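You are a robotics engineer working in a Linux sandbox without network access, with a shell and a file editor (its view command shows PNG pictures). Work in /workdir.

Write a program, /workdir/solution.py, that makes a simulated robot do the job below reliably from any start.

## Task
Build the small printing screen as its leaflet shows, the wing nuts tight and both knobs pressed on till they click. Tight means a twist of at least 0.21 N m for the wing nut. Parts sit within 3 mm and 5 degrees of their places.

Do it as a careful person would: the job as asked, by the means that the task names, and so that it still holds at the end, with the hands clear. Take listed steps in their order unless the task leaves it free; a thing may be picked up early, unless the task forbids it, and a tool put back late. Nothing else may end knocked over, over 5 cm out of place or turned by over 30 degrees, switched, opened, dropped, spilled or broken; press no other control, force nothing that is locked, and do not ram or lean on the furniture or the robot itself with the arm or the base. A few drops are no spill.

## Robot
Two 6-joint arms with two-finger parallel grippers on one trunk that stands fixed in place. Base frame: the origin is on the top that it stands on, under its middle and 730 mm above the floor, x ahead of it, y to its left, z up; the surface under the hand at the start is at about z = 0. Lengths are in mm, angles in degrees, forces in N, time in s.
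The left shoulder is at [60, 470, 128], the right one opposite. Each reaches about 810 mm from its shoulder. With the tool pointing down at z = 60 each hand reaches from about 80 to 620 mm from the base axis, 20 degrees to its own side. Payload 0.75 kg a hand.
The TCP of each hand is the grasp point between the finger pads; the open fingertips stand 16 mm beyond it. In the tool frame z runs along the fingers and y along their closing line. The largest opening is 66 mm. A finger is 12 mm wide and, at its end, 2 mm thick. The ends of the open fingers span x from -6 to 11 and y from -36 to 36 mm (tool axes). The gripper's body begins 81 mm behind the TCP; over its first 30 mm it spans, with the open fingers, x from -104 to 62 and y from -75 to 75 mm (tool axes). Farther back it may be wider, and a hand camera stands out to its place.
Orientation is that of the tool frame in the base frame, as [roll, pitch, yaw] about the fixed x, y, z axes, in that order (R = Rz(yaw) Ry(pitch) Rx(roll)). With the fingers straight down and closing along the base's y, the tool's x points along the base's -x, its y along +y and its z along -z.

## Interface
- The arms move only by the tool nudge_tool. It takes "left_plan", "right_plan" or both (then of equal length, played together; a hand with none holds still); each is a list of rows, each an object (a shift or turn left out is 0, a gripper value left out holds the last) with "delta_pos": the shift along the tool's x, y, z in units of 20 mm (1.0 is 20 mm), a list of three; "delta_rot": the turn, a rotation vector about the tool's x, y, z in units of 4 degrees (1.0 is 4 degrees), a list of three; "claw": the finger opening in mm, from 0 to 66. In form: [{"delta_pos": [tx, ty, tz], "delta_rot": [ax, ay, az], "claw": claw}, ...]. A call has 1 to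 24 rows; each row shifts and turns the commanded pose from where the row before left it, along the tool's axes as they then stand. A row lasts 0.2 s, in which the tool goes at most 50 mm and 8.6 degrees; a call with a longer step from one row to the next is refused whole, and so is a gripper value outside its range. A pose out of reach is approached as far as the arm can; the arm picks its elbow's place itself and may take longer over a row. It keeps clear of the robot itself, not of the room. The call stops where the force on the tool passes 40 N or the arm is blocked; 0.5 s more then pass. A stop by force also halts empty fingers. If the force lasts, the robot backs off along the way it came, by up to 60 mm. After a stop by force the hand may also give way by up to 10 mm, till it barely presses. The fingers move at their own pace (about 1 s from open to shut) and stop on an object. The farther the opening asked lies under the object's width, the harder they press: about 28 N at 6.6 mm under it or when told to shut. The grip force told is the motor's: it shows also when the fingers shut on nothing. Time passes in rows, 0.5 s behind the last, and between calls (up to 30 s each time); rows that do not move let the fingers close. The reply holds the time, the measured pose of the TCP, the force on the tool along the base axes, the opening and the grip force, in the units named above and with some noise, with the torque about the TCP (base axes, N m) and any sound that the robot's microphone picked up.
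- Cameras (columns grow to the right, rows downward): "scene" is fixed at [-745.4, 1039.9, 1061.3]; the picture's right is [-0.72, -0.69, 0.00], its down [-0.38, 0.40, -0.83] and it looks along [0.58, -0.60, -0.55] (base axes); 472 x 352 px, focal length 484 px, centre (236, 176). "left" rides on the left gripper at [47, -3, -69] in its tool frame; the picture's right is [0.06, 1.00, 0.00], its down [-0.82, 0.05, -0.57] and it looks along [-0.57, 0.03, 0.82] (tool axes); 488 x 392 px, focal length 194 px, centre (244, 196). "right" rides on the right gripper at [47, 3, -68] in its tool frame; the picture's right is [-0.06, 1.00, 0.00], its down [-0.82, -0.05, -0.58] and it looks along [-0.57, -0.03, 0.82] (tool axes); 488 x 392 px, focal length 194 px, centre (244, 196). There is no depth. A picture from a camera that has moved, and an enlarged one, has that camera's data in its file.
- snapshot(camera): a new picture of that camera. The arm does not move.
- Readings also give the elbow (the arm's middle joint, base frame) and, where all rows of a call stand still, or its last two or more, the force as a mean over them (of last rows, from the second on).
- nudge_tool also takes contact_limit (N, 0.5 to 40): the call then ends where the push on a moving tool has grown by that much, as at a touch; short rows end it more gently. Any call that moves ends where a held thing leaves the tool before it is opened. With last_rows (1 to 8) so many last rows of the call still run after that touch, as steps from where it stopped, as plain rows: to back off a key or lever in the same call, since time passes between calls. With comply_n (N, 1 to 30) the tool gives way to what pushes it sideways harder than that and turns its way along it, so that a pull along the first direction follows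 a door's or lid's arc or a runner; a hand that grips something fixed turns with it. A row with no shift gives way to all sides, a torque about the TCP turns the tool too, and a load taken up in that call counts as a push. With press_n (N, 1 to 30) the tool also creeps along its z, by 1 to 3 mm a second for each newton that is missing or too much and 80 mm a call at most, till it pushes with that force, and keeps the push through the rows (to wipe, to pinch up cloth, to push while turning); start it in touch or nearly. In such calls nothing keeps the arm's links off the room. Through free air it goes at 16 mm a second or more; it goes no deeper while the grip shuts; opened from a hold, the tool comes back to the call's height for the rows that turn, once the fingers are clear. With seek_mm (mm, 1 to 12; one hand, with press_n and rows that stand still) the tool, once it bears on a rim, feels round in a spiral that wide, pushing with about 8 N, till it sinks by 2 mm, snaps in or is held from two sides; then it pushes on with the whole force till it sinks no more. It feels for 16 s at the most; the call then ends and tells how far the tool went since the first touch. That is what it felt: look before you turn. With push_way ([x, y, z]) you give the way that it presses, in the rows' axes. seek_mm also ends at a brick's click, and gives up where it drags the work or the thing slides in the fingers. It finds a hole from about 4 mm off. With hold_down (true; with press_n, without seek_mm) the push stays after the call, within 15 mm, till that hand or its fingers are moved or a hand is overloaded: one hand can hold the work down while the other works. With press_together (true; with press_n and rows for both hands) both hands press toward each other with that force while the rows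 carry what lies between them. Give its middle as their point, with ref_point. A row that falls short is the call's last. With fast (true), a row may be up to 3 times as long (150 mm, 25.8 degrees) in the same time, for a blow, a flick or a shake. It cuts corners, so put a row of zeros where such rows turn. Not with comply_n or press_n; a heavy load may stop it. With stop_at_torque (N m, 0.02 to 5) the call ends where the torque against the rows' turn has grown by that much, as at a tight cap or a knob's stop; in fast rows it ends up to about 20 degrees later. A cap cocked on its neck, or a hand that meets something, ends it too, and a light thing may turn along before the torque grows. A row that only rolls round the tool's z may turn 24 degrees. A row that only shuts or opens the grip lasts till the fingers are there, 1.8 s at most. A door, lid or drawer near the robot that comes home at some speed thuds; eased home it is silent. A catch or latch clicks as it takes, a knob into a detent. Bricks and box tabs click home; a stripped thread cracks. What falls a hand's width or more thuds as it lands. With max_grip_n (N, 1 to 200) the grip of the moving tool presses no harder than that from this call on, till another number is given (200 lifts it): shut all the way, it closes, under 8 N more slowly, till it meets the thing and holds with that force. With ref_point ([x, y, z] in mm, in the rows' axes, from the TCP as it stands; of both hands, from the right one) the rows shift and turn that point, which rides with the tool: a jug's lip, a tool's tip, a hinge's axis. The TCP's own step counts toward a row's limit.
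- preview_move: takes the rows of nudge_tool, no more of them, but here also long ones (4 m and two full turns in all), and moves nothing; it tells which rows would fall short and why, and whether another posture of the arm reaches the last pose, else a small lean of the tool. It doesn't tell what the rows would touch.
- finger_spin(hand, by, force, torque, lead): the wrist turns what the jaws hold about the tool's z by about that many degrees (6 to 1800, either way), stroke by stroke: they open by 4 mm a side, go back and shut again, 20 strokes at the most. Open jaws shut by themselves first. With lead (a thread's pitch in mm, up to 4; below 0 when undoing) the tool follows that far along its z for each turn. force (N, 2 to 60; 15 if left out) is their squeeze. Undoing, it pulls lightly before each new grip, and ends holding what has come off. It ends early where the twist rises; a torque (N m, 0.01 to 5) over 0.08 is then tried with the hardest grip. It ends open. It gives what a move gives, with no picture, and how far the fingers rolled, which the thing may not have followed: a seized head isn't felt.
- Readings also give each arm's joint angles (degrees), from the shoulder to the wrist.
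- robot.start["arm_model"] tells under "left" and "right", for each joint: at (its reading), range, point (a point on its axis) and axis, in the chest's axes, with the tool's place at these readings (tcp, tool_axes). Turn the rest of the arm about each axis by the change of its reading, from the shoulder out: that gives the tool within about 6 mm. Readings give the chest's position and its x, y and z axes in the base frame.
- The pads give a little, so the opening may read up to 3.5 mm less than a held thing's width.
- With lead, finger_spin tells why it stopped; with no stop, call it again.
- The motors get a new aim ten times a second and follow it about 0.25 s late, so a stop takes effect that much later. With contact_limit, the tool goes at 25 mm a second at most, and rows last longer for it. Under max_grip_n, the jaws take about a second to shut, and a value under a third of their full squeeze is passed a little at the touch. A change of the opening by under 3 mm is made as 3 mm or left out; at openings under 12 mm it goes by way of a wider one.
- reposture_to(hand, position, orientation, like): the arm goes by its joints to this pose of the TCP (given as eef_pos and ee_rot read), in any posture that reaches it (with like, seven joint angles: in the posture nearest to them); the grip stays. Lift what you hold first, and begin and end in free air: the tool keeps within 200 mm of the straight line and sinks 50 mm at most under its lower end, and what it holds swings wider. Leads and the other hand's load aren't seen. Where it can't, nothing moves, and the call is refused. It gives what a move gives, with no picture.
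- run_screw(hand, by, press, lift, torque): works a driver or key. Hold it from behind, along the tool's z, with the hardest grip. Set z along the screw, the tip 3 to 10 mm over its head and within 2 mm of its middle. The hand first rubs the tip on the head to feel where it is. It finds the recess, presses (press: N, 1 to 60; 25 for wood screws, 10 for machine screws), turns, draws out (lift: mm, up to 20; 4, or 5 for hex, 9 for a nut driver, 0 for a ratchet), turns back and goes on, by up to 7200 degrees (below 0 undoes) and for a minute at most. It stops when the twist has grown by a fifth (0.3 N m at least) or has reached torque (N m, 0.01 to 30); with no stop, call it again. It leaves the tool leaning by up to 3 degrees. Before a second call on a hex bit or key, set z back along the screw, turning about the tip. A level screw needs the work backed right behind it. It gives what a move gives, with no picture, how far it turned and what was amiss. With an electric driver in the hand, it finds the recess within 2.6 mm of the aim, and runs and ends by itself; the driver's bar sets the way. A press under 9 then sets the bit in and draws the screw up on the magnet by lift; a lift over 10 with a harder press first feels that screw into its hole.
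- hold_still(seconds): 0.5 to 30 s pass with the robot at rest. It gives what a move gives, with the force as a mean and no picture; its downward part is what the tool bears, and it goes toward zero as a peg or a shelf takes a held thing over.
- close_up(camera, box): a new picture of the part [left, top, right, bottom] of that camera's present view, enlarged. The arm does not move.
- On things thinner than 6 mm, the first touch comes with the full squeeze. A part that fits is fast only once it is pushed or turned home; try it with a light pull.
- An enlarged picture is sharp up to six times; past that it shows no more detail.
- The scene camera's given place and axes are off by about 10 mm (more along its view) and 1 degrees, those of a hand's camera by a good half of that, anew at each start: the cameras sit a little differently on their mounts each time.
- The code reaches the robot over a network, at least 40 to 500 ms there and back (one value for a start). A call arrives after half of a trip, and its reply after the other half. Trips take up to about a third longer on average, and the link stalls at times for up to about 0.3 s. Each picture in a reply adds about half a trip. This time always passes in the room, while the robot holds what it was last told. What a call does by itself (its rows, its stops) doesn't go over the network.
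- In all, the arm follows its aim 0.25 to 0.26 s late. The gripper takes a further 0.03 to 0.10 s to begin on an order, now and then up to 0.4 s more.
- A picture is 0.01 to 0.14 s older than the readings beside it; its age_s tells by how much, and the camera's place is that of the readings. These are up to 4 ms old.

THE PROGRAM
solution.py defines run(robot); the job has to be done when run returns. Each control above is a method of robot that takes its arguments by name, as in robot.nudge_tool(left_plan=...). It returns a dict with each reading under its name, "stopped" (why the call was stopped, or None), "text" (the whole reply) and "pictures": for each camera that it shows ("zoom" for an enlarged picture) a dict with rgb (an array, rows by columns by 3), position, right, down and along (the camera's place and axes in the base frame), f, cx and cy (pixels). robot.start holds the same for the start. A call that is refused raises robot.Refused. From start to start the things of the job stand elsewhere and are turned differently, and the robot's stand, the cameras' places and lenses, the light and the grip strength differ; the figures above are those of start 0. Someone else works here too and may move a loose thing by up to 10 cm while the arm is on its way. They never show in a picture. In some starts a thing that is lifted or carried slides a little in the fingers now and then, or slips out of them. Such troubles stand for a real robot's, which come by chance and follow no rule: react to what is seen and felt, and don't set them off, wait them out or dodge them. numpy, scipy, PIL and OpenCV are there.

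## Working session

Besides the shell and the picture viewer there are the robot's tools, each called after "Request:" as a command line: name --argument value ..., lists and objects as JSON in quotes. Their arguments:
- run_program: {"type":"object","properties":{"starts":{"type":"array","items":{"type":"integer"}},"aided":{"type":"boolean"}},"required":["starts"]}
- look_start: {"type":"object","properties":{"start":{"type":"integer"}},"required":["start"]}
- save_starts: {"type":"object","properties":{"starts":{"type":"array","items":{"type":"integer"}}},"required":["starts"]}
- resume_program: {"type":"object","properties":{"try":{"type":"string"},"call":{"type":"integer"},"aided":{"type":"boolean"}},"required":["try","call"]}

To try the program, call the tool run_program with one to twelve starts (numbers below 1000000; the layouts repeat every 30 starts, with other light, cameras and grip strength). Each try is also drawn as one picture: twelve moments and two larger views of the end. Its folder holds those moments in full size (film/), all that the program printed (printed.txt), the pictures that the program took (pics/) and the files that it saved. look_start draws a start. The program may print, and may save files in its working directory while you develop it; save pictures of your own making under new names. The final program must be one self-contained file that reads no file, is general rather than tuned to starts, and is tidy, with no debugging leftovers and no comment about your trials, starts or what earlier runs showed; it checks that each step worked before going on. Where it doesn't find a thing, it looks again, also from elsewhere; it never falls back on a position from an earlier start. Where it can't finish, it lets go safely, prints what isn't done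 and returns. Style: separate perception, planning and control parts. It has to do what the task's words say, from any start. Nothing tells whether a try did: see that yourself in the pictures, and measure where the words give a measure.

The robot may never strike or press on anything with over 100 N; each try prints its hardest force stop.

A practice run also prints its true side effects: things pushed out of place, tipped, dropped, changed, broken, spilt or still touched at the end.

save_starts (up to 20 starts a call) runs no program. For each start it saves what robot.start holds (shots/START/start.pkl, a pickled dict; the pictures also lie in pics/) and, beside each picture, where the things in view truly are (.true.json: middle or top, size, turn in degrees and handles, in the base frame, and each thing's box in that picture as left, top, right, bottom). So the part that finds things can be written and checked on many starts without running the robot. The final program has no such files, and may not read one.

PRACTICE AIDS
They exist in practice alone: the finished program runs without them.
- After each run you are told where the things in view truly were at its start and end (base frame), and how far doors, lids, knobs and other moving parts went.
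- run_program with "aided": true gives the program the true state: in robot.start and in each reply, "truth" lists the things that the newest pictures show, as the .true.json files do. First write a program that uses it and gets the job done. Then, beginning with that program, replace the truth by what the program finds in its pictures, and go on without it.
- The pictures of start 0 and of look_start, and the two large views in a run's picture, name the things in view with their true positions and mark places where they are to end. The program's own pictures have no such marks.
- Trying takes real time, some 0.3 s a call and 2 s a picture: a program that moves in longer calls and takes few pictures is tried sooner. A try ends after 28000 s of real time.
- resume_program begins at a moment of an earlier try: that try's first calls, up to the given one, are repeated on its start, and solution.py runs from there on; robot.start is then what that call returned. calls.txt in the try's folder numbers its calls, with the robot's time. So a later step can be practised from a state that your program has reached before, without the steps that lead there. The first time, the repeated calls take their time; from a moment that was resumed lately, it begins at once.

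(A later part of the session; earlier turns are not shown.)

```bash
cd /workdir && cat src/i_skills.py | tail -n +331
```

```text
            self.look_at_hold()
            note('pressed on', self.heights_over(goal) - kind.drop, self.arm.push)
        return kind.drop - self.heights_over(goal)

    def slide_to(self, T):
        """Moves the held part, or the place where it was held, straight to a pose."""
        self.arm.line(T @ inverse(self.held), 6)
        note('slid', pose_error(self.arm.tool @ self.held, T))

    def hanging_bar(self, goal):
        """The fit of a bar that has been let go on its studs, where the push may have taken the panel along."""
        kind, ends = self.part.kind, pin_places(self.part.kind)
        pushed = (self.arm.tool @ self.held - goal)[:2, 3]
        heights = [(0, 0), (9, 9), (9, 0), (0, 9), (18, 18), (18, 0), (0, 18)]
        starts = [shift(*share * pushed) @ goal @ pose(rot_y(np.degrees(b - a) / (2 * ends[0, 0])), (0, 0, (a + b) / 2))
                  for a, b in heights for share in (0, 0.5, 1)]
        picture = self.arm.look()
        fit = best_fit([picture], kind.model, starts, (1.5, 1.5, 2, 3, 3, 3), (5, 3, 2, 1.2, 0.7, 0.4))
        keep('ends', picture, (kind.model, fit.pose))
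        note('ends', fit.quality, (apply(fit.pose, ends) - apply(goal, ends))[:, 2], pose_error(fit.pose, goal)[:2])
        return fit

    def seat_bar(self, goal):
        """Lets a bar slide down its studs, pushed outward so that the laps' shoulders clear each other.

        Where an end catches, the bar is lifted a little and pushed away from that end as well.
        """
        arm, kind, scene = self.arm, self.part.kind, self.scene
        push = outward = unit((goal - scene.panel)[:3, 3] * (1, 1, 0))
        if kind is LONG_BAR:
            self.slide_to(shift(z=14) @ goal)
        height = self.heights_over(goal).mean()
        lifted = shift(z=4 if kind is LONG_BAR and height < 16.5 else max(height, 11.5)) @ goal
        for attempt in range(4):
            self.slide_to(shift(*4.5 * push) @ lifted)
            arm.set_grip(self.width + 16)
            caught = self.hanging_bar(goal)
            if caught.quality < 0.6:
                raise Missed(f"a {kind.name} can't be made out on its studs")
            dragged = shift(*(caught.pose - goal)[:2, 3])
            scene.move_panel(dragged @ scene.panel)
            goal = dragged @ goal
            ends = (apply(caught.pose, pin_places(kind)) - apply(goal, pin_places(kind)))[:, 2]
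            if ends.max() < 3.5:
                return True
            way = np.sign(ends[1] - ends[0]) if abs(ends[1] - ends[0]) > 4 else (-1) ** attempt
            push, lifted = outward + way * goal[:3, 0], shift(z=3.5) @ caught.pose
            self.slide_to(shift(z=-1) @ caught.pose)
            arm.set_grip(0)
            self.held = squared(kind, inverse(arm.tool) @ caught.pose)
            self.slide_to(lifted)
        return False

    def click_in(self, went_too_far):
        """Pushes harder and harder till a click is heard; tells whether one was."""
        arm = self.arm
        for force in range(4, 33, 4):
            if "snap" in arm.sounds or went_too_far() or arm.push > 32:
                break
            arm.dip(1.5, force)
        note('pushed', force, arm.sounds, arm.reply[self.side + "_contact_force"])
        arm.relax()
        return "snap" in arm.sounds

    def hangs_on_thread(self, goal):
        """Whether the washer has stayed close under the held wing nut as that was lifted."""
        arm = self.arm
        self.check_hold()
        picture = arm.look_closely(around(arm.tool @ self.held, NUT, 12) - 3 * UP)
        self.measure_hold([picture])
        nut = arm.tool @ self.held
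        starts = [levelled(T, z) for T in (goal, nut) for z in (goal[2, 3] - WASHER_HEIGHT, nut[2, 3] - 6)]
        washer = best_fit([picture], WASHER.model, starts, (1, 1, 0.01, 1, 1, 2), (3, 2, 1.2, 0.7, 0.4), [(NUT.model, nut, 0.5)])
        keep('lift', picture, (NUT.model, nut), (WASHER.model, washer.pose))
        note('lifted', pose_error(nut, goal)[:3], 'washer', washer.quality, (nut - washer.pose)[:3, 3], arm.push)
        apart = nut[:3, 3] - washer.pose[:3, 3]
        return apart[2] < 9.5 and norm(apart[:2]) < 3.5 if washer.quality > 0.45 else arm.push < -5.5

    def start_nut(self, goal):
        """Turns the held wing nut on the stud's tip, and tries with a light pull whether it has caught."""
        arm = self.arm
        middle, half = arm.slack(arm.q)
        arm.send([arm.q + middle + (0, half[1] / 2, 0, 0, 0, 0)])
        angle = min(120 - arm.q[5], 240)
        if arm.roll(angle, 15):
            raise Missed("a wing nut did not go on its thread")
        down = arm.tool
        for lift in (7, 10):
            arm.line(shift(z=lift) @ arm.tool)
            if self.hangs_on_thread(goal):
                arm.line(down)
                return True
        if arm.roll(-angle):
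            raise Blocked("the hand can't turn back")
        return False

    def bring_home(self, goal):
        """Takes the held part from its pins' tips as far down as it goes in the grip; tells at which pins it went."""
        part = self.part
        if part.kind is NUT:
            return np.array([self.start_nut(goal)])
        depths = self.depths_on_pins(goal)
        entered = (depths > (2 if part.kind in BARS else 1.5)) & (tilt_of(self.arm.tool @ self.held) < 10)
        if part.kind in BARS:
            return entered & self.seat_bar(goal) if entered.all() else (depths > 2) & (depths > depths.min() + 2.5)
        if entered.all() and part.kind is KNOB:
            self.arm.sounds = ""
            self.slide_to(shift(z=2) @ goal)
            part.fast = self.click_in(lambda: self.heights_over(goal)[0] < -4)
        return entered

    def find_pins(self, seat):
        """Dips the held part here and there round its measured pins till it goes on them."""
        arm, kind, search = self.arm, self.part.kind, PinSearch(self.part.kind)
        lever = np.radians(pin_places(kind)[0, 0]) or 1.0
        for _ in range(MOST_DIPS):
            measured, offset = self.aim(seat), search.best_offset()
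            if kind is NUT and (tilt_of(self.held) < 173 or norm(self.held[:2, 3]) > 3.3):
                raise Missed("a wing nut sits askew in the fingers")
            axes = rot_z(yaw_of(measured if kind in BARS else arm.tool))
            goal = shift(*axes[:, :2] @ offset[:2]) @ measured @ pose(rot_z(offset[2] / lever))
            self.set_on_pins(goal)
            landed = pose_error(arm.tool @ self.held, measured)
            landed = np.r_[landed[:3] @ axes[:, :2], landed[5] * lever * (kind in BARS)]
            note('offset', offset, 'landed', landed)
            went_in = self.bring_home(goal)
            if went_in.all():
                return
            search.learn((offset + landed) / 2, went_in)
            arm.line(arm.above(arm.tool, max(kind.drop + 8 - self.heights_over(goal).min(), 0)))
        raise Missed(f"a {kind.name} did not go on")

    def mount(self, index, seat):
        """Puts the held part on the seat with this index; `seat` is its goal in the panel's frame."""
        part = self.part
        self.find_pins(seat)
        self.arm.relax()
        self.release()
        part.seat = index
        self.rise()
        if not self.sits_right(part):
            part.seat, part.fast, part.seen_closely = None, False, False
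            raise Missed(f"a {part.kind.name} does not sit right")
        part.fast |= part.kind in (*BARS, WASHER)

    def sits_right(self, part):
        """Looks whether a part is on its seat; a wing nut may still be high on its thread."""
        kind, scene = part.kind, self.scene
        scene.snap_to_seat(part)
        self.measure_panel([self.arm.look()])
        seen = self.check_pose(part, 0.35) and scene.is_at_seat(part, part.seat)
        note('sits', seen, pose_error(part.pose, scene.seat_pose(kind, part.seat)))
        scene.snap_to_seat(part)
        return seen

    # ---- making fast ----

    def press_on(self, tool):
        """Brings the shut fingertips down on something whose place is tied to the panel."""
        arm, on_panel = self.arm, inverse(self.scene.panel) @ tool
        self.travel(arm.above(tool, 50), 44)
        self.measure_panel([arm.look()])
        tool = self.scene.panel @ on_panel
        arm.set_grip(0)
        arm.come_down(tool, 1.8, 12, 1)
        note('press on', pose_error(tool, arm.tool))

    def keep_pressing(self):
        if self.arm.push < 0.6 * STEADYING_FORCE:
            self.arm.dip(1, STEADYING_FORCE)
            note('helper', self.arm.push)

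    def press_knob(self, knob, tool):
        """Presses a knob home from above."""
        self.arm.sounds = ""
        self.press_on(tool)
        clicked = self.click_in(lambda: self.arm.tool[2, 3] < tool[2, 3] - 6)
        self.rise(90)
        self.arm.set_grip(44)
        knob.fast = True
        if not (self.sits_right(knob) or clicked):
            knob.seat, knob.fast = None, False
            raise Missed("a knob did not click home")

    def over_nut(self, nut, across, height, wrist):
        """The upright tool over a nut, turned by `across` to its wings, with the wrist as near this angle as may be."""
        tools = [tool_pose(nut.pose[:3, 3] + (0, 0, height), yaw_of(nut.pose) + across + flip) for flip in (0, 180)]
        return min(tools, key=lambda tool: abs(solve_joints(self.side, tool)[5] - wrist))

    def find_nut(self, nut, tool):
        """Turns the open hand to a pose's heading and measures the nut from there; the panel creeps along with it."""
        arm = self.arm
        turn = solve_joints(self.side, tool)[5] - solve_joints(self.side, arm.tool)[5]
        if abs(turn) > 3 and arm.roll(turn):
            raise Blocked("the hand can't turn back")
        before = nut.pose
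        if not self.check_pose(nut, 0.45):
            raise Missed("a wing nut is not on its stud")
        found = levelled(nut.pose)
        self.scene.move_panel(shift(*(found - before)[:2, 3]) @ self.scene.panel)
        nut.pose = found

    def close_in(self, tool, across):
        """Brings the open fingers round a nut, unless they are there already."""
        arm = self.arm
        miss = pose_error(tool, arm.tool)
        if abs(miss[5]) > 4 and arm.roll(-miss[5]):
            raise Blocked("the hand can't turn to a wing nut")
        if norm(miss[:2]) > across or abs(miss[2]) > 1.5 or norm(miss[3:5]) > 2:
            arm.come_down(tool, 0.7 * across, min(-miss[2], 22))

    def turn_with(self, nut, action):
        """Does something with the fingers shut on a nut, and keeps track of how far that has turned."""
        arm = self.arm
        arm.set_grip(0)
        before = arm.q[5]
        result = action()
        angle = arm.q[5] - before
        nut.pose = shift(z=-angle / 360) @ nut.pose @ pose(rot_z(-angle))
        note('turned', angle, arm.gap, arm.torque, arm.reply[self.side + "_contact_force"])
        if arm.in_step:
            arm.relax()
        arm.set_grip(44)
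        if not arm.in_step:
            arm.sync()
        return result

    def spin_nut(self, nut):
        """Half a turn by the wings' tips; tells whether the nut met resistance."""
        arm = self.arm
        self.find_nut(nut, self.over_nut(nut, 90, NUT_GRIP_HEIGHT, -65))
        tool = self.over_nut(nut, 90, NUT_GRIP_HEIGHT, arm.q[5])
        self.close_in(tool, 1.4)
        note('spin', pose_error(tool, arm.tool), 'height', nut.pose[2, 3] - self.scene.seat_pose(NUT, nut.seat)[2, 3])
        return bool(self.turn_with(nut, lambda: arm.roll(min(180, 155 - arm.q[5]), 10, stop_at_torque=0.12)))

    def twist_nut(self, nut):
        """Up to a sixth of a turn by the boss, till the twist is well over the least; returns the twist read."""
        arm = self.arm
        self.find_nut(nut, self.over_nut(nut, -15, NUT_GRIP_HEIGHT, -40))
        tool = self.over_nut(nut, -15, NUT_GRIP_HEIGHT, arm.q[5]) @ shift(x=-3.2)
        self.close_in(tool, 1.0)

        def twist_harder():
            unloaded, turned_by, twists = arm.torque, 0, [0.0]
            while turned_by < 66 and min(twists[-2:]) < TWIST_WANTED and twists[-1] < TWIST_WANTED + 0.08:
                step = 6 if twists[-1] < 0.2 else 3 if twists[-1] < TWIST_WANTED else 1
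                turned_by += step
                if arm.roll(step):
                    break
                twists.append(arm.torque)
            note('twist', arm.gap, unloaded, twists)
            return max(twists)
        return self.turn_with(nut, twist_harder)

    def screw_down(self, nut, steady_frame):
        """Runs a started nut down and tightens it; `steady_frame` is called before each turn."""
        resisting = False
        for _ in range(26):
            steady_frame()
            if not resisting:
                resisting = self.spin_nut(nut)
                continue
            twist_read = self.twist_nut(nut)
            if twist_read >= TWIST_WANTED:
                nut.fast = True
                return
            resisting = twist_read > 0.16
        raise Missed("a wing nut does not get tight")
```

```bash
cd /workdir && cat src/f_paths.py src/h_arm.py
```

```text
# ======================================================================================
# Planning: reach and ways
# ======================================================================================

TIP = np.array([(0.0, 0.0, FINGERTIP)])
SURVEY_VIEWS = ((8, 290, 0, -14), (8, 390, 0, 0), (8, 480, 0, 12), (33, 480, 0, 12), (60, 480, 0, 12), (66, 390, 0, 0),
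                (37, 390, 0, 0), (37, 290, 0, -14), (66, 290, 0, -14), (55, 330, 140, 0), (25, 330, 150, 0))
OUTER_VIEWS = ((-14, 300, 0, -14), (-14, 470, 0, 12), (-32, 400, 0, 0), (-42, 290, 0, -14))


def eased(count):
    """Shares of a way, one for each row, with shorter steps at both ends."""
    steps = np.r_[0.5, np.ones(count - 1), 0.35, 0.15] if count > 1 else np.array([0.6, 0.3, 0.1])
    return np.cumsum(steps) / steps.sum()


def swing_path(side, q0, q1, load, step):
    """Joint angles on a way by the joints, raised where the load would dip under its height at both ends."""
    def lowest(q):
        return min(apply(forward(side, q), load), key=lambda point: point[2])
    probe = [forward(side, q) for q in np.linspace(q0, q1, 9)]
    moves = np.abs([pose_error(b, a) for a, b in zip(probe, probe[1:])])
    count = 8 * max(np.linalg.norm(moves[:, :3], axis=1).max() / step, np.linalg.norm(moves[:, 3:], axis=1).max() / 7.3)
    path, heights = [], (lowest(q0)[2], lowest(q1)[2])
    for t in eased(int(count) + 1):
        q = q0 + t * (q1 - q0)
        for _ in range(2):
            point = lowest(q)
            q[1] -= np.degrees(max(np.interp(t, (0, 1), heights) - point[2], 0) / max(radius_of(side, point), 150))
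        path.append(q)
    return path


def from_feet(X):
    """How far each point stays from the arms' feet."""
    beyond = np.c_[X[:, 0] - 105, np.abs(np.abs(X[:, 1]) - 470) - 32, X[:, 2] - 53]
    return np.linalg.norm(np.maximum(beyond, 0), axis=1) - 55


@functools.lru_cache(maxsize=64)
def hand_balls(half_opening):
    """Centres and radii of balls round the hand that the robot keeps off its own body."""
    balls = [(0, half_opening, -5, 23), (0, half_opening + 4, -47, 40), (0, 55, -98, 37), (-85, 0, -135, 45), (68, 0, -89, 9)]
    balls = np.array([(x, way * y, z, radius) for x, y, z, radius in balls for way in (1, -1)], float)
    return balls[:, :3], balls[:, 3]


class Room:
    """What hands and arms must keep off: the table, the robot's mast and feet, the leaflet and the side wall."""

    HAND = np.array([(x, way * y, z) for x, y in ((-104, 45), (-50, 75), (45, 75), (95, 25))
                     for way in (1, -1) for z in (-81, -120)], float)

    def __init__(self):
        self.wall = -575.0
        self.leaflet = (-220.0, 280.0, 550.0)
        self.clutter = np.zeros(GRID.shape[:2], bool)
        self.joint_offsets = {side: np.zeros(6) for side in SHOULDER}
        self.daring = 0.0

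    def take_limits(self, fixed, seen):
        """Reads the places of the wall, the leaflet and other people's things from the map; what is unseen is walled off."""
        x, y = GRID[:, 0, 0], GRID[0, :, 1]
        self.clutter = grown(fixed & (y > 300), 10)
        walled = (fixed[(x > 250) & (x < 550)].mean(0) > 0.5) & (y < -500)
        self.wall = y[walled].max() + 4 if walled.any() else y[seen[(x > 250) & (x < 550)].mean(0) > 0.5].min()
        labels = cv2.connectedComponents(opened(fixed, 20).astype(np.uint8))[1]
        ahead = labels[x > 560][:, np.abs(y) < 300]
        if ahead.any():
            X = GRID[labels == np.bincount(ahead[ahead > 0]).argmax()]
            foot = X[X[:, 0] < X[:, 0].min() + 70]
            self.leaflet = (foot[:, 1].min(), foot[:, 1].max(), X[:, 0].min())

    def on_table(self, p):
        """Whether a point lies on the part of the table that the arms work on."""
        return p[0] > 40 and self.wall + 8 < p[1] < 560 and 112 < min(radius_of(side, p) for side in SHOULDER) < 720

    def over_clutter(self, X):
        return bool(self.clutter[cells_of(X[X[:, 2] < 165])].any())

    def clearance(self, side, q, load):
        """How far the arm and its load stay from all that; `load` is points in the tool's frame, a fingertip's first."""
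        T, points, _ = chain(side, q)
        hand, carried = apply(T, self.HAND), apply(T, load)
        shoulder_back = SHOULDER[side] + rot_z(q[0]) @ rot_y(q[1]) @ (-25, 0, 320)
        X = np.vstack([hand, carried, points[3] + (40, 0, 0)])
        right, left, front = self.leaflet
        leaflet = np.max([X[:, 1] - left - 10, right - 10 - X[:, 1], front + 0.5 * X[:, 2] - X[:, 0], X[:, 2] - 290], axis=0)
        return min(hand[:, 2].min() - 4, leaflet.min(), hand[:, 1].min() - self.wall - 8, points[3, 1] - self.wall - 60,
                   shoulder_back[1] - self.wall - 15, carried[:, 1].min() - self.wall,
                   np.hypot(X[:, 0], X[:, 1]).min() - 68, from_feet(carried).min(), self.from_body(side, q, T, load[0, 1]))

    def from_body(self, side, q, tool, half_opening):
        """How far the arm is from where the robot, going by its readings, stops it short of its own body.

        That is known only roughly; `daring` is how much nearer than usual it may be tried.
        """
        read = q - self.joint_offsets[side]
        inward = read[0] * JOINT_SIGN[side][0]
        centres, radii = hand_balls(round(half_opening))
        tool = forward(side, read) if radius_of(side, tool[:3, 3]) < 330 else tool
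        return min((from_feet(apply(tool, centres)) - radii).min() + self.daring, 5 * (64 + inward), 5 * (75.3 - inward))

    def posture(self, side, tool, margin=7.0, opening=30):
        """The joint angles for a pose that the arm can take freely, else None."""
        q = solve_joints(side, tool)
        if q is None or not within_limits(q - self.joint_offsets[side], margin):
            return None
        return q if self.clearance(side, q, fingertips(opening)) > margin else None

    def reachable(self, side, tool, margin=7.0):
        return self.posture(side, tool, margin) is not None

    def route(self, side, q0, q1, load, step):
        """Joint angles on the clearest of a few ways, straight by the joints or by a folded posture; else None."""
        folded = solve_joints(side, from_shoulder(side, 35, 340, 200))
        first, second = (np.r_[folded[:5], q[5]] for q in (q0, q1))
        offsets, ways = self.joint_offsets[side], []
        needed = min(0, *(self.clearance(side, q + offsets, load) for q in (q0, q1))) - 5
        for stops in ([q0, q1], [q0, first, second, q1]):
            path = [q for a, b in zip(stops, stops[1:]) for q in swing_path(side, a, b, load, step)]
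            if min(self.clearance(side, q + offsets, load) for q in path) > needed:
                ways.append((sum(self.over_clutter(apply(forward(side, q + offsets), load)) for q in path), path))
                if ways[-1][0] == 0:
                    break
        return min(ways, key=lambda way: way[0])[1] if ways else None


def from_shoulder(side, azimuth, radius, z, turn=0.0, lean=0.0):
    """A tool pose by its bearing (toward the other arm) and distance from the shoulder."""
    azimuth *= -1 if side == "left" else 1
    p = SHOULDER[side] * (1, 1, 0) + rot_z(azimuth) @ (radius, 0, z)
    return tool_pose(p, azimuth + turn, lean)


def sweet_spot(side):
    """The place on the table where this arm works most easily."""
    return from_shoulder(side, 32, 370, 0)[:3, 3]


def survey_poses(side, views, vary):
    """Tool poses high over the table, each given by bearing, distance, turn and lean; `vary` moves them a little."""
    return [from_shoulder(side, azimuth + 4 * vary, radius, 220, min(turn - 25 * vary, 155) * JOINT_SIGN[side][0], lean)
            for azimuth, radius, turn, lean in views]


def bearing(side, p):
    return heading(np.asarray(p)[:2] - SHOULDER[side][:2])


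def radius_of(side, p):
    return norm(np.asarray(p)[:2] - SHOULDER[side][:2])


def panel_views(room, side, centre, count=9):
    """Tool poses that show the panel from postures as unlike as may be."""
    options = []
    for turn, lean, bank, distance in itertools.product(range(-150, 151, 50), (-35, -15, 0, 20), (-22, 0, 22), (150, 230)):
        outward = bearing(side, centre)
        R = rot_z(outward) @ rot_y(lean) @ rot_x(bank) @ tool_pose((0, 0, 0), turn)[:3, :3]
        T = pose(R, centre - R @ (47 - 0.13 * (distance + 69), 0, distance))
        if T[2, 3] > 115 and room.reachable(side, T, 12) and apply(T, Room.HAND)[:, 2].min() > 150:
            options.append((solve_joints(side, T), T, distance))
    if not options:
        return []
    scale = np.array([10, 20, 25, 30, 25, 90])
    chosen = [min(options, key=lambda o: abs(o[0][5]) + abs(o[0][3]) + abs(o[0][4] - 65) - o[2])]
    while len(chosen) < min(count, len(options)):
        chosen.append(max(options, key=lambda o: min(norm((o[0] - c[0]) / scale) for c in chosen)))
    tour = [chosen.pop(0)]
    while chosen:
        tour.append(chosen.pop(int(np.argmin([np.abs(c[0] - tour[-1][0]).sum() for c in chosen]))))
    return [T for _, T, _ in tour]
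# ======================================================================================
# Control: one arm
# ======================================================================================


COMPLIANCE = np.array([0.126, 0.126, 0.115, 0.7, 0.43, 1.0])
RUN_UP = np.array([0.3, 0.6, 0.6, 0.6, 0.6, 0.6])


class Blocked(Exception):
    """A move could not be planned, or was stopped on its way."""


class OutOfReach(Blocked):
    """A move was not begun, as the arm would not get there."""


def read_pose(reply, side):
    R = Rotation.from_euler("xyz", reply[side + "_ee_rot"], degrees=True).as_matrix()
    return pose(R, reply[side + "_eef_pos"])


class Arm:
    """Moves a hand to true poses, making up for the joints' offsets and their friction."""

    def __init__(self, robot, side, room):
        self.robot, self.side, self.room = robot, side, room
        self.take(robot.start)
        self.calibration = Calibration(side, self.read, camera_pose(robot.start["pictures"][side]))
        self.command = self.read
        self.aim, self.lag, self.in_step = self.q, np.zeros(6), False
        self.sounds, self.pair = "", [self]
        first = robot.start["pictures"][side]
        self.lens = (first["f"], np.array([first["cx"], first["cy"]]), np.array(first["rgb"].shape[1::-1], float))

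    def take(self, reply):
        side = self.side
        self.reply = {key: value for key, value in reply.items() if key != "pictures"}
        self.read = read_pose(reply, side)
        self.gap, self.squeeze = reply[side + "_finger_gap"], reply[side + "_finger_force"]
        rough = np.array(reply[side + "_joint angles"])[[0, 1, 3, 4, 5, 6]] * JOINT_SIGN[side]
        weight = 1 / np.array([0.08, 0.08, 0.08, 0.04, 0.04, 0.04])
        J = jacobian(side, rough) * weight[:, None]
        miss = weight * pose_error(self.read, forward(side, rough))
        self.q = rough + np.linalg.solve(J.T @ J + np.eye(6) / 0.04 ** 2, J.T @ miss)

    @property
    def tool(self):
        return self.calibration.tool(self.q)

    def slack(self, q):
        """Middle and half width of the range of commands within which a joint stays at q."""
        load = gravity_load(self.side, q)
        middle = np.array([0, -0.2, 0, 0, 0, 0]) - load * COMPLIANCE + self.lag
        return middle, np.array([0.17, 0.23 + 0.081 * abs(load[1]), 0.42, 0.16, 0.22, 0.17])

    def joints(self, tool):
        """The joint readings for a true pose; a joint may stay beyond its range, but not go farther."""
        q = self.calibration.joints(tool)
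        if q is None or np.any(q < np.minimum(JOINT_LOW, self.q) - 3) or np.any(q > np.maximum(JOINT_HIGH, self.q) + 3):
            raise OutOfReach("a pose is out of reach")
        return q

    def rows_to(self, aims):
        """Rows for a list of joint commands, split where a step is too long for one row."""
        rows, command, last = [], self.command, self.aim
        for aim in aims:
            for parts in itertools.count(1):
                poses = [command] + [forward(self.side, q) for q in np.linspace(last, aim, parts + 1)[1:]]
                steps = [inverse(a) @ b for a, b in zip(poses, poses[1:])]
                turns = [vector_of(step[:3, :3]) for step in steps]
                if max(norm(step[:3, 3]) for step in steps) < 48 and max(map(norm, turns)) < 8.3:
                    break
                if parts > 60:
                    raise Blocked("the command is too far from the joints")
            rows += [({"delta_pos": (step[:3, 3] / 20).tolist(), "delta_rot": (turn / 4).tolist()}, end, q)
                     for step, turn, end, q in zip(steps, turns, poses[1:], np.linspace(last, aim, parts + 1)[1:])]
            command, last = poses[-1], aim
        return rows

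    def play(self, rows, **options):
        """Plays rows; tells why they were stopped, if they were. A stop cancels the commands of both arms."""
        try:
            reply = self.robot.nudge_tool(**{self.side + "_plan": rows}, **options)
        except self.robot.Refused as refusal:
            raise Blocked(f"a move was refused ({refusal})") from refusal
        self.sounds += str(reply.get("heard", ""))
        stopped = reply["stopped"] or ("out of reach" in reply["text"] and "the hand fell short of a pose")
        for arm in self.pair:
            arm.take(reply)
            if stopped:
                arm.aim = arm.q + arm.slack(arm.q)[0]
                arm.command, arm.in_step = forward(arm.side, arm.aim), False
        return stopped

    def send(self, aims, rest=0, claw=None, check=False, **options):
        """Plays joint commands; raises Blocked where the robot stops them."""
        rows = self.rows_to(aims)
        rows += [({}, *(rows[-1][1:] if rows else (self.command, self.aim)))] * rest
        if claw is not None:
            rows[0] = (dict(rows[0][0], claw=float(claw)), *rows[0][1:])
        for k in range(0, len(rows), 24):
            batch = rows[k:k + 24]
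            plan = [row for row, _, _ in batch]
            if check and "would fall short" in self.robot.preview_move(**{self.side + "_plan": plan})["text"]:
                raise OutOfReach("a move would fall short")
            stopped = self.play(plan, **options)
            if stopped:
                raise Blocked(stopped)
            self.command, self.aim = batch[-1][1:]

    def follow(self, path, rest=0, claw=None):
        """Goes through joint readings; each command leads its joint by the friction."""
        aims, last, lead = [], self.q, np.zeros(6)
        for q in path:
            middle, half = self.slack(q)
            lead = np.where(np.abs(q - last) > 0.02, np.sign(q - last), lead)
            last = np.where(np.abs(q - last) > 0.02, q, last)
            aims.append(q + middle + 0.85 * lead * half)
        self.send(aims, rest, claw, check=norm(path[-1] - self.q) > 8)

    def sync(self):
        """Makes the robot's command known, in free air: where it is, or after a stop a little higher."""
        swung = [forward(self.side, np.clip(self.q - (0, a, -b, 0, 0, 0), JOINT_LOW, JOINT_HIGH))
                 for a, b in ((2, 0), (6, 4), (12, 8))]
        for goal in [self.command] if self.in_step else [shift(z=15) @ self.read] + swung:
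            turn = Rotation.from_matrix(goal[:3, :3]).as_euler("xyz", degrees=True)
            if within_limits(solve_joints(self.side, goal), -3):
                try:
                    self.take(self.robot.reposture_to(hand=self.side, position=goal[:3, 3].tolist(), orientation=turn.tolist(),
                                                      like=list(self.reply[self.side + "_joint angles"])))
                except self.robot.Refused:
                    continue
                self.command, self.aim, self.lag, self.in_step = goal, solve_joints(self.side, goal), np.zeros(6), True
                return

    def line(self, goal, step=10.0, rest=0, claw=None):
        """A straight move that slows down toward its end."""
        start = self.tool
        miss = pose_error(goal, start)
        count = int(np.ceil(max(norm(miss[:3]) / step, norm(miss[3:]) / 5, 1)))
        self.follow([self.joints(blend(start, goal, t)) for t in eased(count)], rest, claw)

    def swing(self, goal, step=40.0, rest=0, claw=None, load=TIP):
        """A move round the shoulder, for long ways at a safe height."""
        path = self.room.route(self.side, self.q, self.joints(goal), load, step)
        if path is None:
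            raise Blocked("no clear way to a pose")
        self.follow(path, rest, claw)

    def above(self, tool, rise):
        """The pose this much higher: straight above, or swung up by the shoulder where that is out of reach."""
        straight = shift(z=rise) @ tool
        if within_limits(self.calibration.joints(straight), 1):
            return straight
        return self.swung_up(tool, rise)

    def swung_up(self, tool, rise):
        q = self.joints(tool)
        q[1] += rise / jacobian(self.side, q)[2, 1]
        return self.calibration.tool(q)

    def settle(self, goal, across, points=((0, 0, 0),), tries=14):
        """Runs up to a pose from above, learning the joints' lag, till these points of the tool are in line."""
        q, held_up = self.joints(goal), 0
        sinking = np.linalg.solve(jacobian(self.side, q), (0, 0, -6, 0, 0, 0))
        way, run_up = np.where(sinking < -0.15, -1, 1), np.clip(np.abs(sinking), RUN_UP, 1.3)
        for attempt in range(tries + 1):
            low = goal[2, 3] - self.tool[2, 3]
            miss = apply(goal, points) - apply(self.swung_up(self.tool, low), points)
            worst = max(np.linalg.norm(miss * (1, 1, 0.5), axis=1).max() / across, abs(low) / 2.5)
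            if worst < 1 + attempt / 12 or attempt == tries:
                break
            held_up = (held_up + 1) * (attempt > 0 and low < -3.5)
            if held_up > 1:
                raise Blocked("the hand rests on something")
            middle, half = self.slack(q)
            self.send([q + middle + way * (half - (2 * half + run_up) * t) for t in (1, 1, 0.5, 0)], rest=1)
            self.lag = np.clip(self.lag + (q - self.q) * max(0.8 / (attempt + 1) ** 0.8, 0.25), -0.9, 0.9)
        note('settled', attempt, worst, self.lag)

    def come_down(self, goal, across, clear=0.0, beyond=0.0):
        """Lowers the tool to a goal or a little beyond; from the height `clear` on it keeps to a straight line."""
        if clear > 7:
            self.settle(self.above(goal, clear), 1.8, tries=3)
            self.line(self.swung_up(goal, 4))
        self.settle(self.swung_up(goal, 4), across, tries=6)
        self.dip(self.tool[2, 3] - goal[2, 3] + beyond)

    def dip(self, depth, force=0.0):
        """Lowers the tool by the shoulder alone, which keeps it on its line, and presses with this force."""
        goal = self.q.copy()
        goal[1] += depth / -jacobian(self.side, self.q)[2, 1]
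        middle, half = self.slack(goal)
        self.send([goal + middle + (0, half[1], 0, 0, 0, 0) + self.give(goal, force)], rest=1)

    def give(self, q, force):
        """How far the commands must lead the joints for the tool to press down with this force."""
        return -COMPLIANCE * np.degrees(jacobian(self.side, q)[2]) * force / 1000

    def roll(self, angle, step=23.0, **options):
        """Turns the tool about its own axis; tells whether it was stopped on the way."""
        count = int(np.ceil(abs(angle) / step))
        stopped = self.play([{"delta_rot": [0, 0, angle / count / 4]}] * count, **options)
        if not stopped:
            self.aim = self.aim + (0, 0, 0, 0, 0, angle)
            self.command = self.command @ pose(rot_z(angle))
        return stopped

    def relax(self):
        """Takes the push off all joints."""
        self.send([self.q + self.slack(self.q)[0]])

        self.play([{"claw": float(opening)}, {}])
        return self.gap

    @property
    def push(self):
        """The force (N) with which the tool presses down."""
        return self.reply[self.side + "_contact_force"][2]

    @property
    def torque(self):
        """The torque (N m) about the upright axis that resists a clockwise turn."""
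        return self.reply[self.side + "_moment"][2]

    def picture_of(self, data, blockers=()):
        q = self.calibration.joints_of_picture(data)
        tool = self.calibration.tool(q)
        picture = Picture(data, tool @ self.calibration.mount(), finger_blockers(tool, self.gap) + list(blockers))
        picture.side, picture.q, picture.tool = self.side, q, tool
        return picture

    def look(self):
        return self.picture_of(self.robot.snapshot(camera=self.side)["pictures"][self.side])

    def enlarged(self, points, camera):
        """The data of a close-up that holds these points, as seen from this camera pose."""
        focus, centre, size = self.lens
        Y = apply(inverse(camera), points)
        uv = np.clip(focus * Y[:, :2] / np.maximum(Y[:, 2:], 1) + centre, 0, size)
        half = size / 2 * np.clip(((uv.max(0) - uv.min(0) + 6) / size).max(), 1 / 6, 1)
        middle = np.clip((uv.max(0) + uv.min(0)) / 2, half, size - half)
        box = np.r_[middle - half, middle + half].tolist()
        return self.robot.close_up(camera=self.side, box=box)["pictures"]["zoom"]

    def look_closely(self, points):
        return self.picture_of(self.enlarged(points, self.tool @ self.calibration.mount()))
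```

```bash
cd /workdir && cat src/g_grips.py src/b_parts.py; cat dev/n.sh dev/o.sh dev/ks.py; ls runs | tail -20
```

```text
# ======================================================================================
# Planning: how to take a part
# ======================================================================================

CARRY_HEIGHT = 62.0
LEANS = (0, 12, -12, 22, -22, 32, -32, 40)
ALL_ROUND = range(0, 360, 30)
PAD_OUTLINE = np.array([(-15.6, 0, -24.7), (-1.2, 0, 15.3), (8.6, 0, 15.6), (16.2, 0, -24.4)])
HAND_SKIN = np.array([(x, y, z) for x in np.linspace(-104, 62, 8) for y in np.linspace(-75, 75, 7) for z in (-81, -112)]
                     + [(x, y, z) for x, z in ((65, -70), (88, -78)) for y in (-22, 0, 22)], float)


@functools.lru_cache(maxsize=64)
def finger_skin(opening):
    """Points on the fingers' inner and outer edges, the tips' first."""
    points = []
    for back in (0, 6, 12, 18, 26, 36, 50):
        for x in (-1.2 - 0.36 * back, PAD_MIDDLE, 8.6 + 0.19 * back):
            points += [(x, way * (opening / 2 + y), FINGERTIP - back) for way in (1, -1) for y in (0, 1.6 + 0.47 * back)]
    return np.array(points)


def fingertips(opening):
    return finger_skin(opening)[:12]


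def pinch(point, yaw, lean, low):
    """The tool's pose with its lowest corner at height `low` and the point midway across the pads."""
    outline = apply(tool_pose((0, 0, 0), 0, lean), PAD_OUTLINE)
    k = outline[:, 2].argmin()
    height = outline[k, 2] + max(point[2] - low, 2.0)
    across = [np.interp(height, edge[:, 2], edge[:, 0]) for edge in (outline[k:], outline[k::-1])]
    return tool_pose((point[0], point[1], low) - rot_z(yaw) @ (np.mean(across), 0, outline[k, 2]), yaw, lean)


def turned_about(point, R):
    return pose(R, point - R @ point)


class Grip:
    """A way to take a part: the part's pose in the tool's frame, its width there, and the opening before.

    A grip that is `only_to_shift` is not good enough for mounting, and in a `rough` one the part turns as
    the fingers shut. With `touch` the tips go down to the floor.
    """

    def __init__(self, held, width, cost, only_to_shift=False, touch=False, spare=12, rough=False):
        self.held, self.width, self.opening, self.cost = held, width, width + spare, cost
        self.only_to_shift, self.touch, self.rough = only_to_shift, touch, rough

    def holds(self, gap):
        """Whether the shut fingers' gap is that of the part in this grip."""
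        if self.only_to_shift:
            return 1 < gap < self.opening - 4
        return self.width - 7 < gap < self.width + 2.5

    def tool_for(self, T):
        return T @ inverse(self.held)


def squared(kind, held):
    """A part's pose in the tool's frame once the pads have centred it and, if it has flats, squared it up."""
    middle = apply(held, BAR_MIDDLE if kind in BARS else kind.middle)
    if kind in BARS:
        face = max((held[:3, 1], held[:3, 2]), key=lambda axis: abs(axis[1]))
        held = turned_about(middle, rot_of(np.degrees(np.cross(face * np.sign(face[1]), (0, 1, 0))))) @ held
    return shift(y=-middle[1]) @ held


def lean_cost(lean):
    """Leaning is worse where it lowers the camera, whose view then grazes the work."""
    return 0.7 * lean if lean > 0 else -0.3 * lean


def bar_grips(T, floor):
    """By two opposite faces; a bar that is propped on its peg takes a hand banked to match."""
    face, width = (T[:3, 1], 28) if abs(T[2, 2]) > 0.8 else (T[:3, 2], 20)
    slant, grips = np.degrees(np.arctan(face[2] / (face @ unit(np.cross(UP, T[:3, 0]))))), []
    leans, banks = (LEANS, (-24, -14, 14, 24)) if abs(slant) < 22 else ((), (slant, 0.75 * slant, 0.5 * slant))
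    for flip, offset in itertools.product((0, 180), (0, 20, -20, 40, -40, 60, -60)):
        point = apply(T, BAR_MIDDLE + (offset, 0, 0))
        low = max(point[2] - 6.5, floor + 3.5)
        for lean in leans:
            tool = pinch(point, yaw_of(T) + flip, lean, low)
            grips.append(Grip(inverse(tool) @ T, width, lean_cost(lean) + 0.008 * offset ** 2, abs(offset) > 40))
        for bank in banks:
            askew = abs(bank - slant)
            tool = turned_about(point, rot_of(bank * T[:3, 0])) @ pinch(point, yaw_of(T) + flip, 0, low)
            tool = shift(z=low - 2 - apply(tool, fingertips(width + 15))[:, 2].min()) @ tool
            grips.append(Grip(inverse(tool) @ T, width + 3 + 3 * (askew > 15), 40 + askew + 0.008 * offset ** 2, True))
    return grips


def wing_grips(T, floor):
    """A nut by the tips of its wings; upright, also on the wrist's axis, to be turned.

    A wing that is down on the floor takes a hand banked halfway to match, with its fingers' ends nearly flat.
    """
    tips, upright, grips = apply(T, WING_TIPS), tilt_of(T) < 20, []
    point = np.r_[tips.mean(0)[:2], tips[:, 2].min()]
    low = max(point[2] - (9.5 if upright else 6), floor - 0.5)
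    bank = 0.5 * np.degrees(np.arcsin(T[2, 0])) * (abs(T[2, 0]) > 0.15 and not upright)
    banking = turned_about(tips[tips[:, 2].argmin()], rot_of(bank * unit(np.cross(T[:3, 0], UP))))
    for flip, lean in itertools.product((90, -90), LEANS):
        spins = upright and lean == 0
        tool = banking @ pinch(point, yaw_of(T) + flip, lean, low) @ shift(x=2.5 * spins)
        tool = shift(z=max(low - apply(tool, fingertips(40))[:, 2].min(), 0) * bool(bank)) @ tool
        cost = 0.3 * abs(lean) + 4 * max(abs(lean) - 12, 0) * (low < floor)
        grips.append(Grip(inverse(tool) @ T, 33, cost, not spins, low < floor, 7 if bank else 12))
    return grips


def nut_grips(T, floor):
    """By its wings, or failing that by its boss; lying, above the wings, between which a finger would stick."""
    boss, lying = apply(T, (0, 0, 4)), abs(T[2, 2]) < 0.7
    grips = wing_grips(T, floor)
    for flip, lean in itertools.product((0, 180), LEANS):
        tool = pinch(boss, yaw_of(T) + flip, lean, boss[2] + 3 if lying else floor + 2)
        grips.append(Grip(inverse(tool) @ T, 9 if lying else 14, 40 + 20 * lying + 0.3 * abs(lean), True, spare=22))
    return grips


def knob_grips(T, floor):
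    """By its head. Its tilt shows only where the camera sees its foot, which it doesn't from straight above."""
    head, grips = apply(T, (0, 0, 23)), []
    yaws = ALL_ROUND if abs(T[2, 2]) > 0.8 else heading(T[:3, 2]) + np.array([0, 180])
    for yaw, lean in itertools.product(yaws, LEANS):
        tool = pinch(head, yaw, lean, max(head[2] - 9, floor + 2))
        grips.append(Grip(inverse(tool) @ T, 28, 0.6 * abs(lean), lean < -15))
    return grips


def washer_grips(T, floor, rest):
    """By its rim: across the rail that it lies on, or, where it is tilted, at the ends of its level diameter."""
    middle, both_ways = apply(T, WASHER.middle), np.array([0, 180])
    if tilt_of(T) > 14:
        yaws, low, touch = heading(T[:3, 2]) + both_ways, max(middle[2] - 5, floor), False
    elif floor == RAIL_TOP and T[2, 3] > RAIL_TOP - 4:
        yaws, low, touch = yaw_of(rest) + both_ways, T[2, 3] - 1.4, False
    else:
        yaws, low, touch = ALL_ROUND, T[2, 3] - 0.5, True
    return [Grip(inverse(pinch(middle, yaw, lean, low)) @ T, 22, lean_cost(lean), touch=touch)
            for yaw, lean in itertools.product(yaws, LEANS)]


def rough_grips(part, floor):
    """From any side, for a small part that lies where it can't be taken squarely."""
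    grips = []
    for yaw, lean, aside in itertools.product(range(0, 360, 20), LEANS + (-42, 50), (0, 3.5, -3.5)):
        held = inverse(shift(*aside * rot_z(yaw)[:, 0]) @ pinch(part.middle, yaw, lean, floor + 2)) @ part.pose
        width = 2 * np.abs(apply(held, part.kind.model.a)[:, 1]).max() + 6 * (part.kind is KNOB)
        grips.append(Grip(held, round(width), 80 + 0.3 * abs(lean) + 5 * abs(aside), True, spare=9, rough=True))
    return grips


def grips_of(part, floor, rest=None):
    """All the square ways to take a part as it rests now."""
    if part.kind is WASHER:
        return washer_grips(part.pose, floor, rest)
    return {NUT: nut_grips, KNOB: knob_grips}.get(part.kind, bar_grips)(part.pose, floor)


def strain(room, side, tool, rise=CARRY_HEIGHT, opening=30):
    """How awkward it is to come down to a pose from `rise` above it; infinite where that can't be done."""
    q = room.posture(side, tool, 3, opening)
    if q is None or room.posture(side, shift(z=rise) @ tool, 3, opening) is None:
        return np.inf
    return 0.2 * max(60 - q[2], 0) + 0.03 * abs(q[5]) + 0.03 * abs(q[3]) + 0.08 * max(32 - q[4], 0) ** 2


def crowding(room, tool, opening, blocks):
    """A cost for fingers or hand that come near other things; infinite where they would touch."""
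    hand, fingers = apply(tool, HAND_SKIN), apply(tool, finger_skin(opening))
    gap = min(gap_to_blocks(fingers, blocks), gap_to_blocks(hand[hand[:, 2] < 70], blocks) - 3)
    return np.inf if gap < 1 else 2.0 * max(7 - gap, 0) + 25 * room.over_clutter(hand)


def viewing_pose(room, side, p, height):
    """The cost and the tool's pose for the easiest look down on a point with the hand's camera."""
    options = []
    for turn, lean in itertools.product((0, 45, -45, 90, -90, 135, -135, 180), (0, 15, -15, 30, 42)):
        tool = tool_pose(p, bearing(side, p) + turn, lean)
        tool = tool @ shift(-12, 0, (height - p[2]) / tool[2, 2])
        options.append((strain(room, side, tool, 15, 66) + 0.3 * abs(lean) + 0.02 * abs(turn), tool))
    return min(options, key=lambda option: option[0])
# ======================================================================================
# The kinds of parts, their places on the panel, and what is known about the table
# ======================================================================================


class Kind:
    """A kind of part.

    Its seats are poses on the panel. The pins that it goes on are given in a seat's frame, and `drop`
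    is the height over the seat at which it meets their tips. Besides upright it can rest in the given
    stances, and it rights itself when it is let go with a tilt of up to `topple`.
    """

    def __init__(self, name, model, size, seats, pins, drop, stances=(), topple=0):
        self.name, self.model, self.seats = name, model, seats
        self.pins, self.drop, self.topple = Model(pins), drop, topple
        self.size = np.array(size, float)
        self.middle = np.array([0, 0, size[2] / 2])
        self.corners = np.array(list(itertools.product((-0.5, 0.5), (-0.5, 0.5), (0, 1)))) * self.size
        self.stances = [self.resting(R) for R in (np.eye(3), *stances)]

    def resting(self, R):
        """The pose with this orientation that has its middle over the origin and touches the height 0."""
        return pose(R, (*-(R @ self.middle)[:2], -self.model.lowest(pose(R))))


FRAME_TOP = PANEL_TOP + BAR_HEIGHT
WASHER_TOP = FRAME_TOP + WASHER_HEIGHT
LONG_BAR = Kind("long bar", bar_model(130, 0), (260, 28, 20), [shift(0, y, PANEL_TOP) for y in (86, -86)],
                stud(116, 0, PANEL_TOP) + stud(-116, 0, PANEL_TOP), STUD_TOP - PANEL_TOP,
                [rot_x(90), rot_x(-90), rot_x(180)], 45)
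SHORT_BAR = Kind("short bar", bar_model(100, 10, *peg(BAR_HEIGHT)), (200, 28, 32),
                 [flat_pose(x, 0, 90, PANEL_TOP) for x in (116, -116)],
                 stud(86, 0, PANEL_TOP) + stud(-86, 0, PANEL_TOP), STUD_TOP - PANEL_TOP - 10,
                 [rot_x(roll) for roll in (90, -90, 133, -133, 180)], 45)
WASHER = Kind("washer", washer_model(), (22, 22, WASHER_HEIGHT), [shift(x, y, FRAME_TOP) for x, y in STUDS],
              stud(base=FRAME_TOP), STUD_TOP - FRAME_TOP, [rot_x(tilt) for tilt in (25, 50, 72, 90)], 60)
NUT = Kind("wing nut", nut_model(), (33, 14, 18), [shift(x, y, WASHER_TOP) for x, y in STUDS],
           stud(base=WASHER_TOP), STUD_TOP - WASHER_TOP,
           [rot_x(90), rot_x(119), rot_x(90) @ rot_z(23), rot_x(90) @ rot_z(-23), rot_x(180)], 41)
KNOB = Kind("knob", knob_model(), (28, 28, 30), [shift(x, 0, FRAME_TOP) for x in (116, -116)],
            peg(0), PEG_HEIGHT, [rot_x(77), rot_x(180)], 15)
BARS, SMALL_PARTS = (LONG_BAR, SHORT_BAR), (WASHER, NUT, KNOB)
LEAFLET_ORDER = BARS + SMALL_PARTS
BAR_MIDDLE = BAR_HEIGHT / 2 * UP
BOARD_TOP, RAIL_TOP = 7.0, 17.0


def pin_places(kind):
    """Where the pins go through a part."""
    return np.array([(x * (kind.size[0] / 2 - 14), 0, 0) for x in ((1, -1) if kind in BARS else (0,))], float)


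class Part:
    """One part: loose, or on a seat of the panel, and there perhaps made fast."""

    def __init__(self, kind, T, seen=True):
        self.kind, self.pose, self.seen_closely = kind, T, seen
        self.seat, self.fast = None, False

    @property
    def middle(self):
        return apply(self.pose, self.kind.middle)

    @property
    def upright(self):
        return tilt_of(self.pose) < 20

    def blocks(self):
        """Upright boxes round the part: each the pose of its foot, half length, half width and top."""
        T, corners = self.pose, self.kind.corners
        foot = flat_pose(*self.middle[:2], yaw_of(T) if abs(T[2, 0]) < 0.9 else 0)
        boxes = []
        if self.kind is SHORT_BAR:
            corners = np.minimum(corners, (np.inf, np.inf, BAR_HEIGHT))
            tip = apply(T, (0, 0, BAR_HEIGHT + PEG_HEIGHT - 4))
            boxes.append((shift(*tip[:2]), 5, 5, tip[2] + 4))
        corners = apply(inverse(foot) @ T, corners)
        if not self.seen_closely:
            return [(foot, 17, 17, corners[:, 2].max())]
        low, high = corners.min(0), corners.max(0)
        return [(foot @ shift(*(low + high)[:2] / 2), *(high - low)[:2] / 2, high[2])] + boxes

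    def outline(self):
        """Points on the table round the part's edge."""
        foot, half_x, half_y, _ = self.blocks()[0]
        along = np.linspace(-half_x, half_x, int(half_x / 8) + 2)
        return apply(foot, [(x, y, 0) for x in along for y in (-half_y, half_y)])


def gap_to_blocks(X, blocks):
    """How far the points stay beside or above the boxes."""
    if not len(blocks) or not len(X):
        return np.inf
    feet, half_x, half_y, top = (np.array(column) for column in zip(*blocks))
    Y = (X[None, :, :2] - feet[:, None, :2, 3]) @ feet[:, :2, :2]
    beside = np.abs(Y) - np.c_[half_x, half_y][:, None]
    beside = np.linalg.norm(np.maximum(beside, 0), axis=2) + np.minimum(beside.max(2), 0)
    return float(np.maximum(beside, X[:, 2] - top[:, None]).min())


def panel_block(T):
    return T, 130, 100, PANEL_TOP


class Scene:
    """The panel, the parts, the washers' rest, and a map of the distance to all other things on the table.

    The hints are places worth a close look when a part is missing.
    """

    def __init__(self):
        self.panel, self.rest, self.elbow_room = None, None, None
        self.parts, self.hints = [], []

    def move_panel(self, T):
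        for part in self.mounted():
            part.pose = T @ inverse(self.panel) @ part.pose
        self.panel = T

    def seat_pose(self, kind, seat):
        return self.panel @ kind.seats[seat]

    def is_at_seat(self, part, seat):
        """Whether a part's pose is that of a seat; a wing nut or a knob that is not fast yet may stand higher."""
        pins = pin_places(part.kind)
        places = apply(inverse(self.seat_pose(part.kind, seat)) @ part.pose, pins)
        across = np.linalg.norm(np.abs(places[:, :2]) - np.abs(pins[:, :2]), axis=1).max()
        highest = part.kind.drop + 3 if part.kind in (NUT, KNOB) and not part.fast else 4
        return part.upright and across < (8 if part.kind is NUT else 5) and -5 < places[:, 2].max() < highest

    def snap_to_seat(self, part):
        """Gives a mounted part its seat's pose; a wing nut keeps its turn and its height on the thread."""
        seat = self.seat_pose(part.kind, part.seat)
        height = np.clip(part.pose[2, 3] - seat[2, 3], 0, part.kind.drop) * (part.kind in (NUT, KNOB) and not part.fast)
        part.pose = flat_pose(*seat[:2, 3], yaw_of(part.pose), seat[2, 3] + height) if part.kind is NUT else shift(z=height) @ seat

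    def adopt_seated(self):
        """Counts the loose parts that were seen on an open seat as mounted."""
        for part in self.loose():
            for seat in self.open_seats(part.kind):
                if part.seen_closely and self.is_at_seat(part, seat):
                    part.seat, part.fast = seat, part.kind in (*BARS, WASHER)
                    self.snap_to_seat(part)

    def loose(self, kind=None):
        return [part for part in self.parts if part.seat is None and kind in (None, part.kind)]

    def mounted(self, kind=None):
        return [part for part in self.parts if part.seat is not None and kind in (None, part.kind)]

    def open_seats(self, kind):
        taken = [part.seat for part in self.mounted(kind)]
        return [seat for seat in range(len(kind.seats)) if seat not in taken]

    def unfinished_seats(self, kind):
        finished = [part.seat for part in self.mounted(kind) if part.fast]
        return [seat for seat in range(len(kind.seats)) if seat not in finished]

    def blocks(self, without=()):
        blocks = [(self.panel @ shift(x, y), 3, 3, STUD_TOP) for x, y in STUDS]
        blocks += [] if self.rest is None else [(self.rest @ shift(y=y), 75, 5.5, RAIL_TOP) for y in (31, -31)]
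        return blocks + [block for part in self.parts if part not in without for block in part.blocks()]

    def blockers(self, without=(), margin=0.5):
        return [(part.kind.model, part.pose, margin) for part in self.parts if part not in without and part.seen_closely]

    def before(self, part):
        """The things that may hide a part: the studs, and the parts that it does not rest on."""
        foot = part.kind.model.lowest(part.pose)
        below = [other for other in self.parts if other.blocks()[0][3] < foot + 4]
        return [(PANEL, self.panel, 0.3)] + self.blockers([part] + below)

    def assembly(self):
        """The model of the panel with its bars and washers, and those parts."""
        parts = [part for part in self.mounted() if part.kind in (*BARS, WASHER)]
        pieces = [moved(piece, part.kind.seats[part.seat]) for part in parts for piece in part.kind.model.pieces]
        return Model(PANEL.pieces + pieces), parts

    def floors_near(self, p):
        """The heights at which a small part near this point may rest."""
        floors = {self.floor_under(p + step) for step in flat([(0, 0), *rectangle(6, 6)], 0)}
        return sorted(floors | ({BOARD_TOP} if RAIL_TOP in floors else set()))

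    def floor_under(self, p, without=()):
        """The height of whatever lies under a point."""
        floors = [panel_block(self.panel)]
        floors += [part.blocks()[0] for part in self.parts if part.kind in BARS and part not in without]
        if self.rest is not None:
            floors.append((self.rest, 75, 55, RAIL_TOP))
        point = np.array([[p[0], p[1], -1e3]])
        return max([0.0] + [floor[3] for floor in floors if gap_to_blocks(point, [floor]) <= 0])
#!/bin/bash
# notes of a run with the number of the last call
awk '/^[0-9]/{n=$1} /^#/{$1=""; print n $0} /^(Trace|  File|[A-Za-z]*Error)/{print}' $(ls -d /workdir/runs/$1* | head -1)/replies.txt | sed 's/  */ /g; s/\[ /[/g; s/ \]/]/g; s/\.\([] ]\)/\1/g' | awk -v a=${2:-0} -v b=${3:-99999} '$1+0>=a && $1+0<=b || $1+0==0' | cut -c1-${4:-260}
#!/bin/bash
# overview of a run
dev/n.sh $1 0 99999 150 | grep -E "SETBACK|transfer|Error|shift|offset" | awk '{ if ($2=="transfer") {printf "; %s %s %s", $1,substr($3,1,1),$4} else if ($2=="offset") printf "."; else if ($2=="shift") printf "; %s shift",$1; else {$2="!!"; printf "; %s", substr($0,1,60)} } END {print ""}'
import sys,glob,cv2,numpy as np
run=sys.argv[1]; lo=int(sys.argv[2]) if len(sys.argv)>2 else 0; hi=int(sys.argv[3]) if len(sys.argv)>3 else 99999
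pat=sys.argv[4] if len(sys.argv)>4 else ''
fs=[f for f in sorted(glob.glob(f'/workdir/runs/{run}/k_*{pat}*.jpg')) if lo<=int(f.split('/k_')[1][:4])<=hi]
ims=[cv2.resize(cv2.imread(f),(488,392)) for f in fs][:20]; cols=min(len(ims),3 if len(ims)<=6 else 4 if len(ims)<=12 else 5)
S=np.zeros((392*((len(ims)+cols-1)//cols),488*cols,3),np.uint8)
for k,i in enumerate(ims): S[k//cols*392:k//cols*392+392,k%cols*488:k%cols*488+488]=i
s=min(1,1400/S.shape[1]); cv2.imwrite('/workdir/pics/m.png',cv2.resize(S,None,fx=s,fy=s,interpolation=cv2.INTER_AREA)); print(len(fs))
064_start26
064_start27
064_start28
065_start0
066_start10
066_start17
066_start25
066_start26
066_start27
066_start29
066_start5
066_start9
067_start30
067_start31
067_start33
067_start35
067_start37
067_start38
067_start47
067_start57
```

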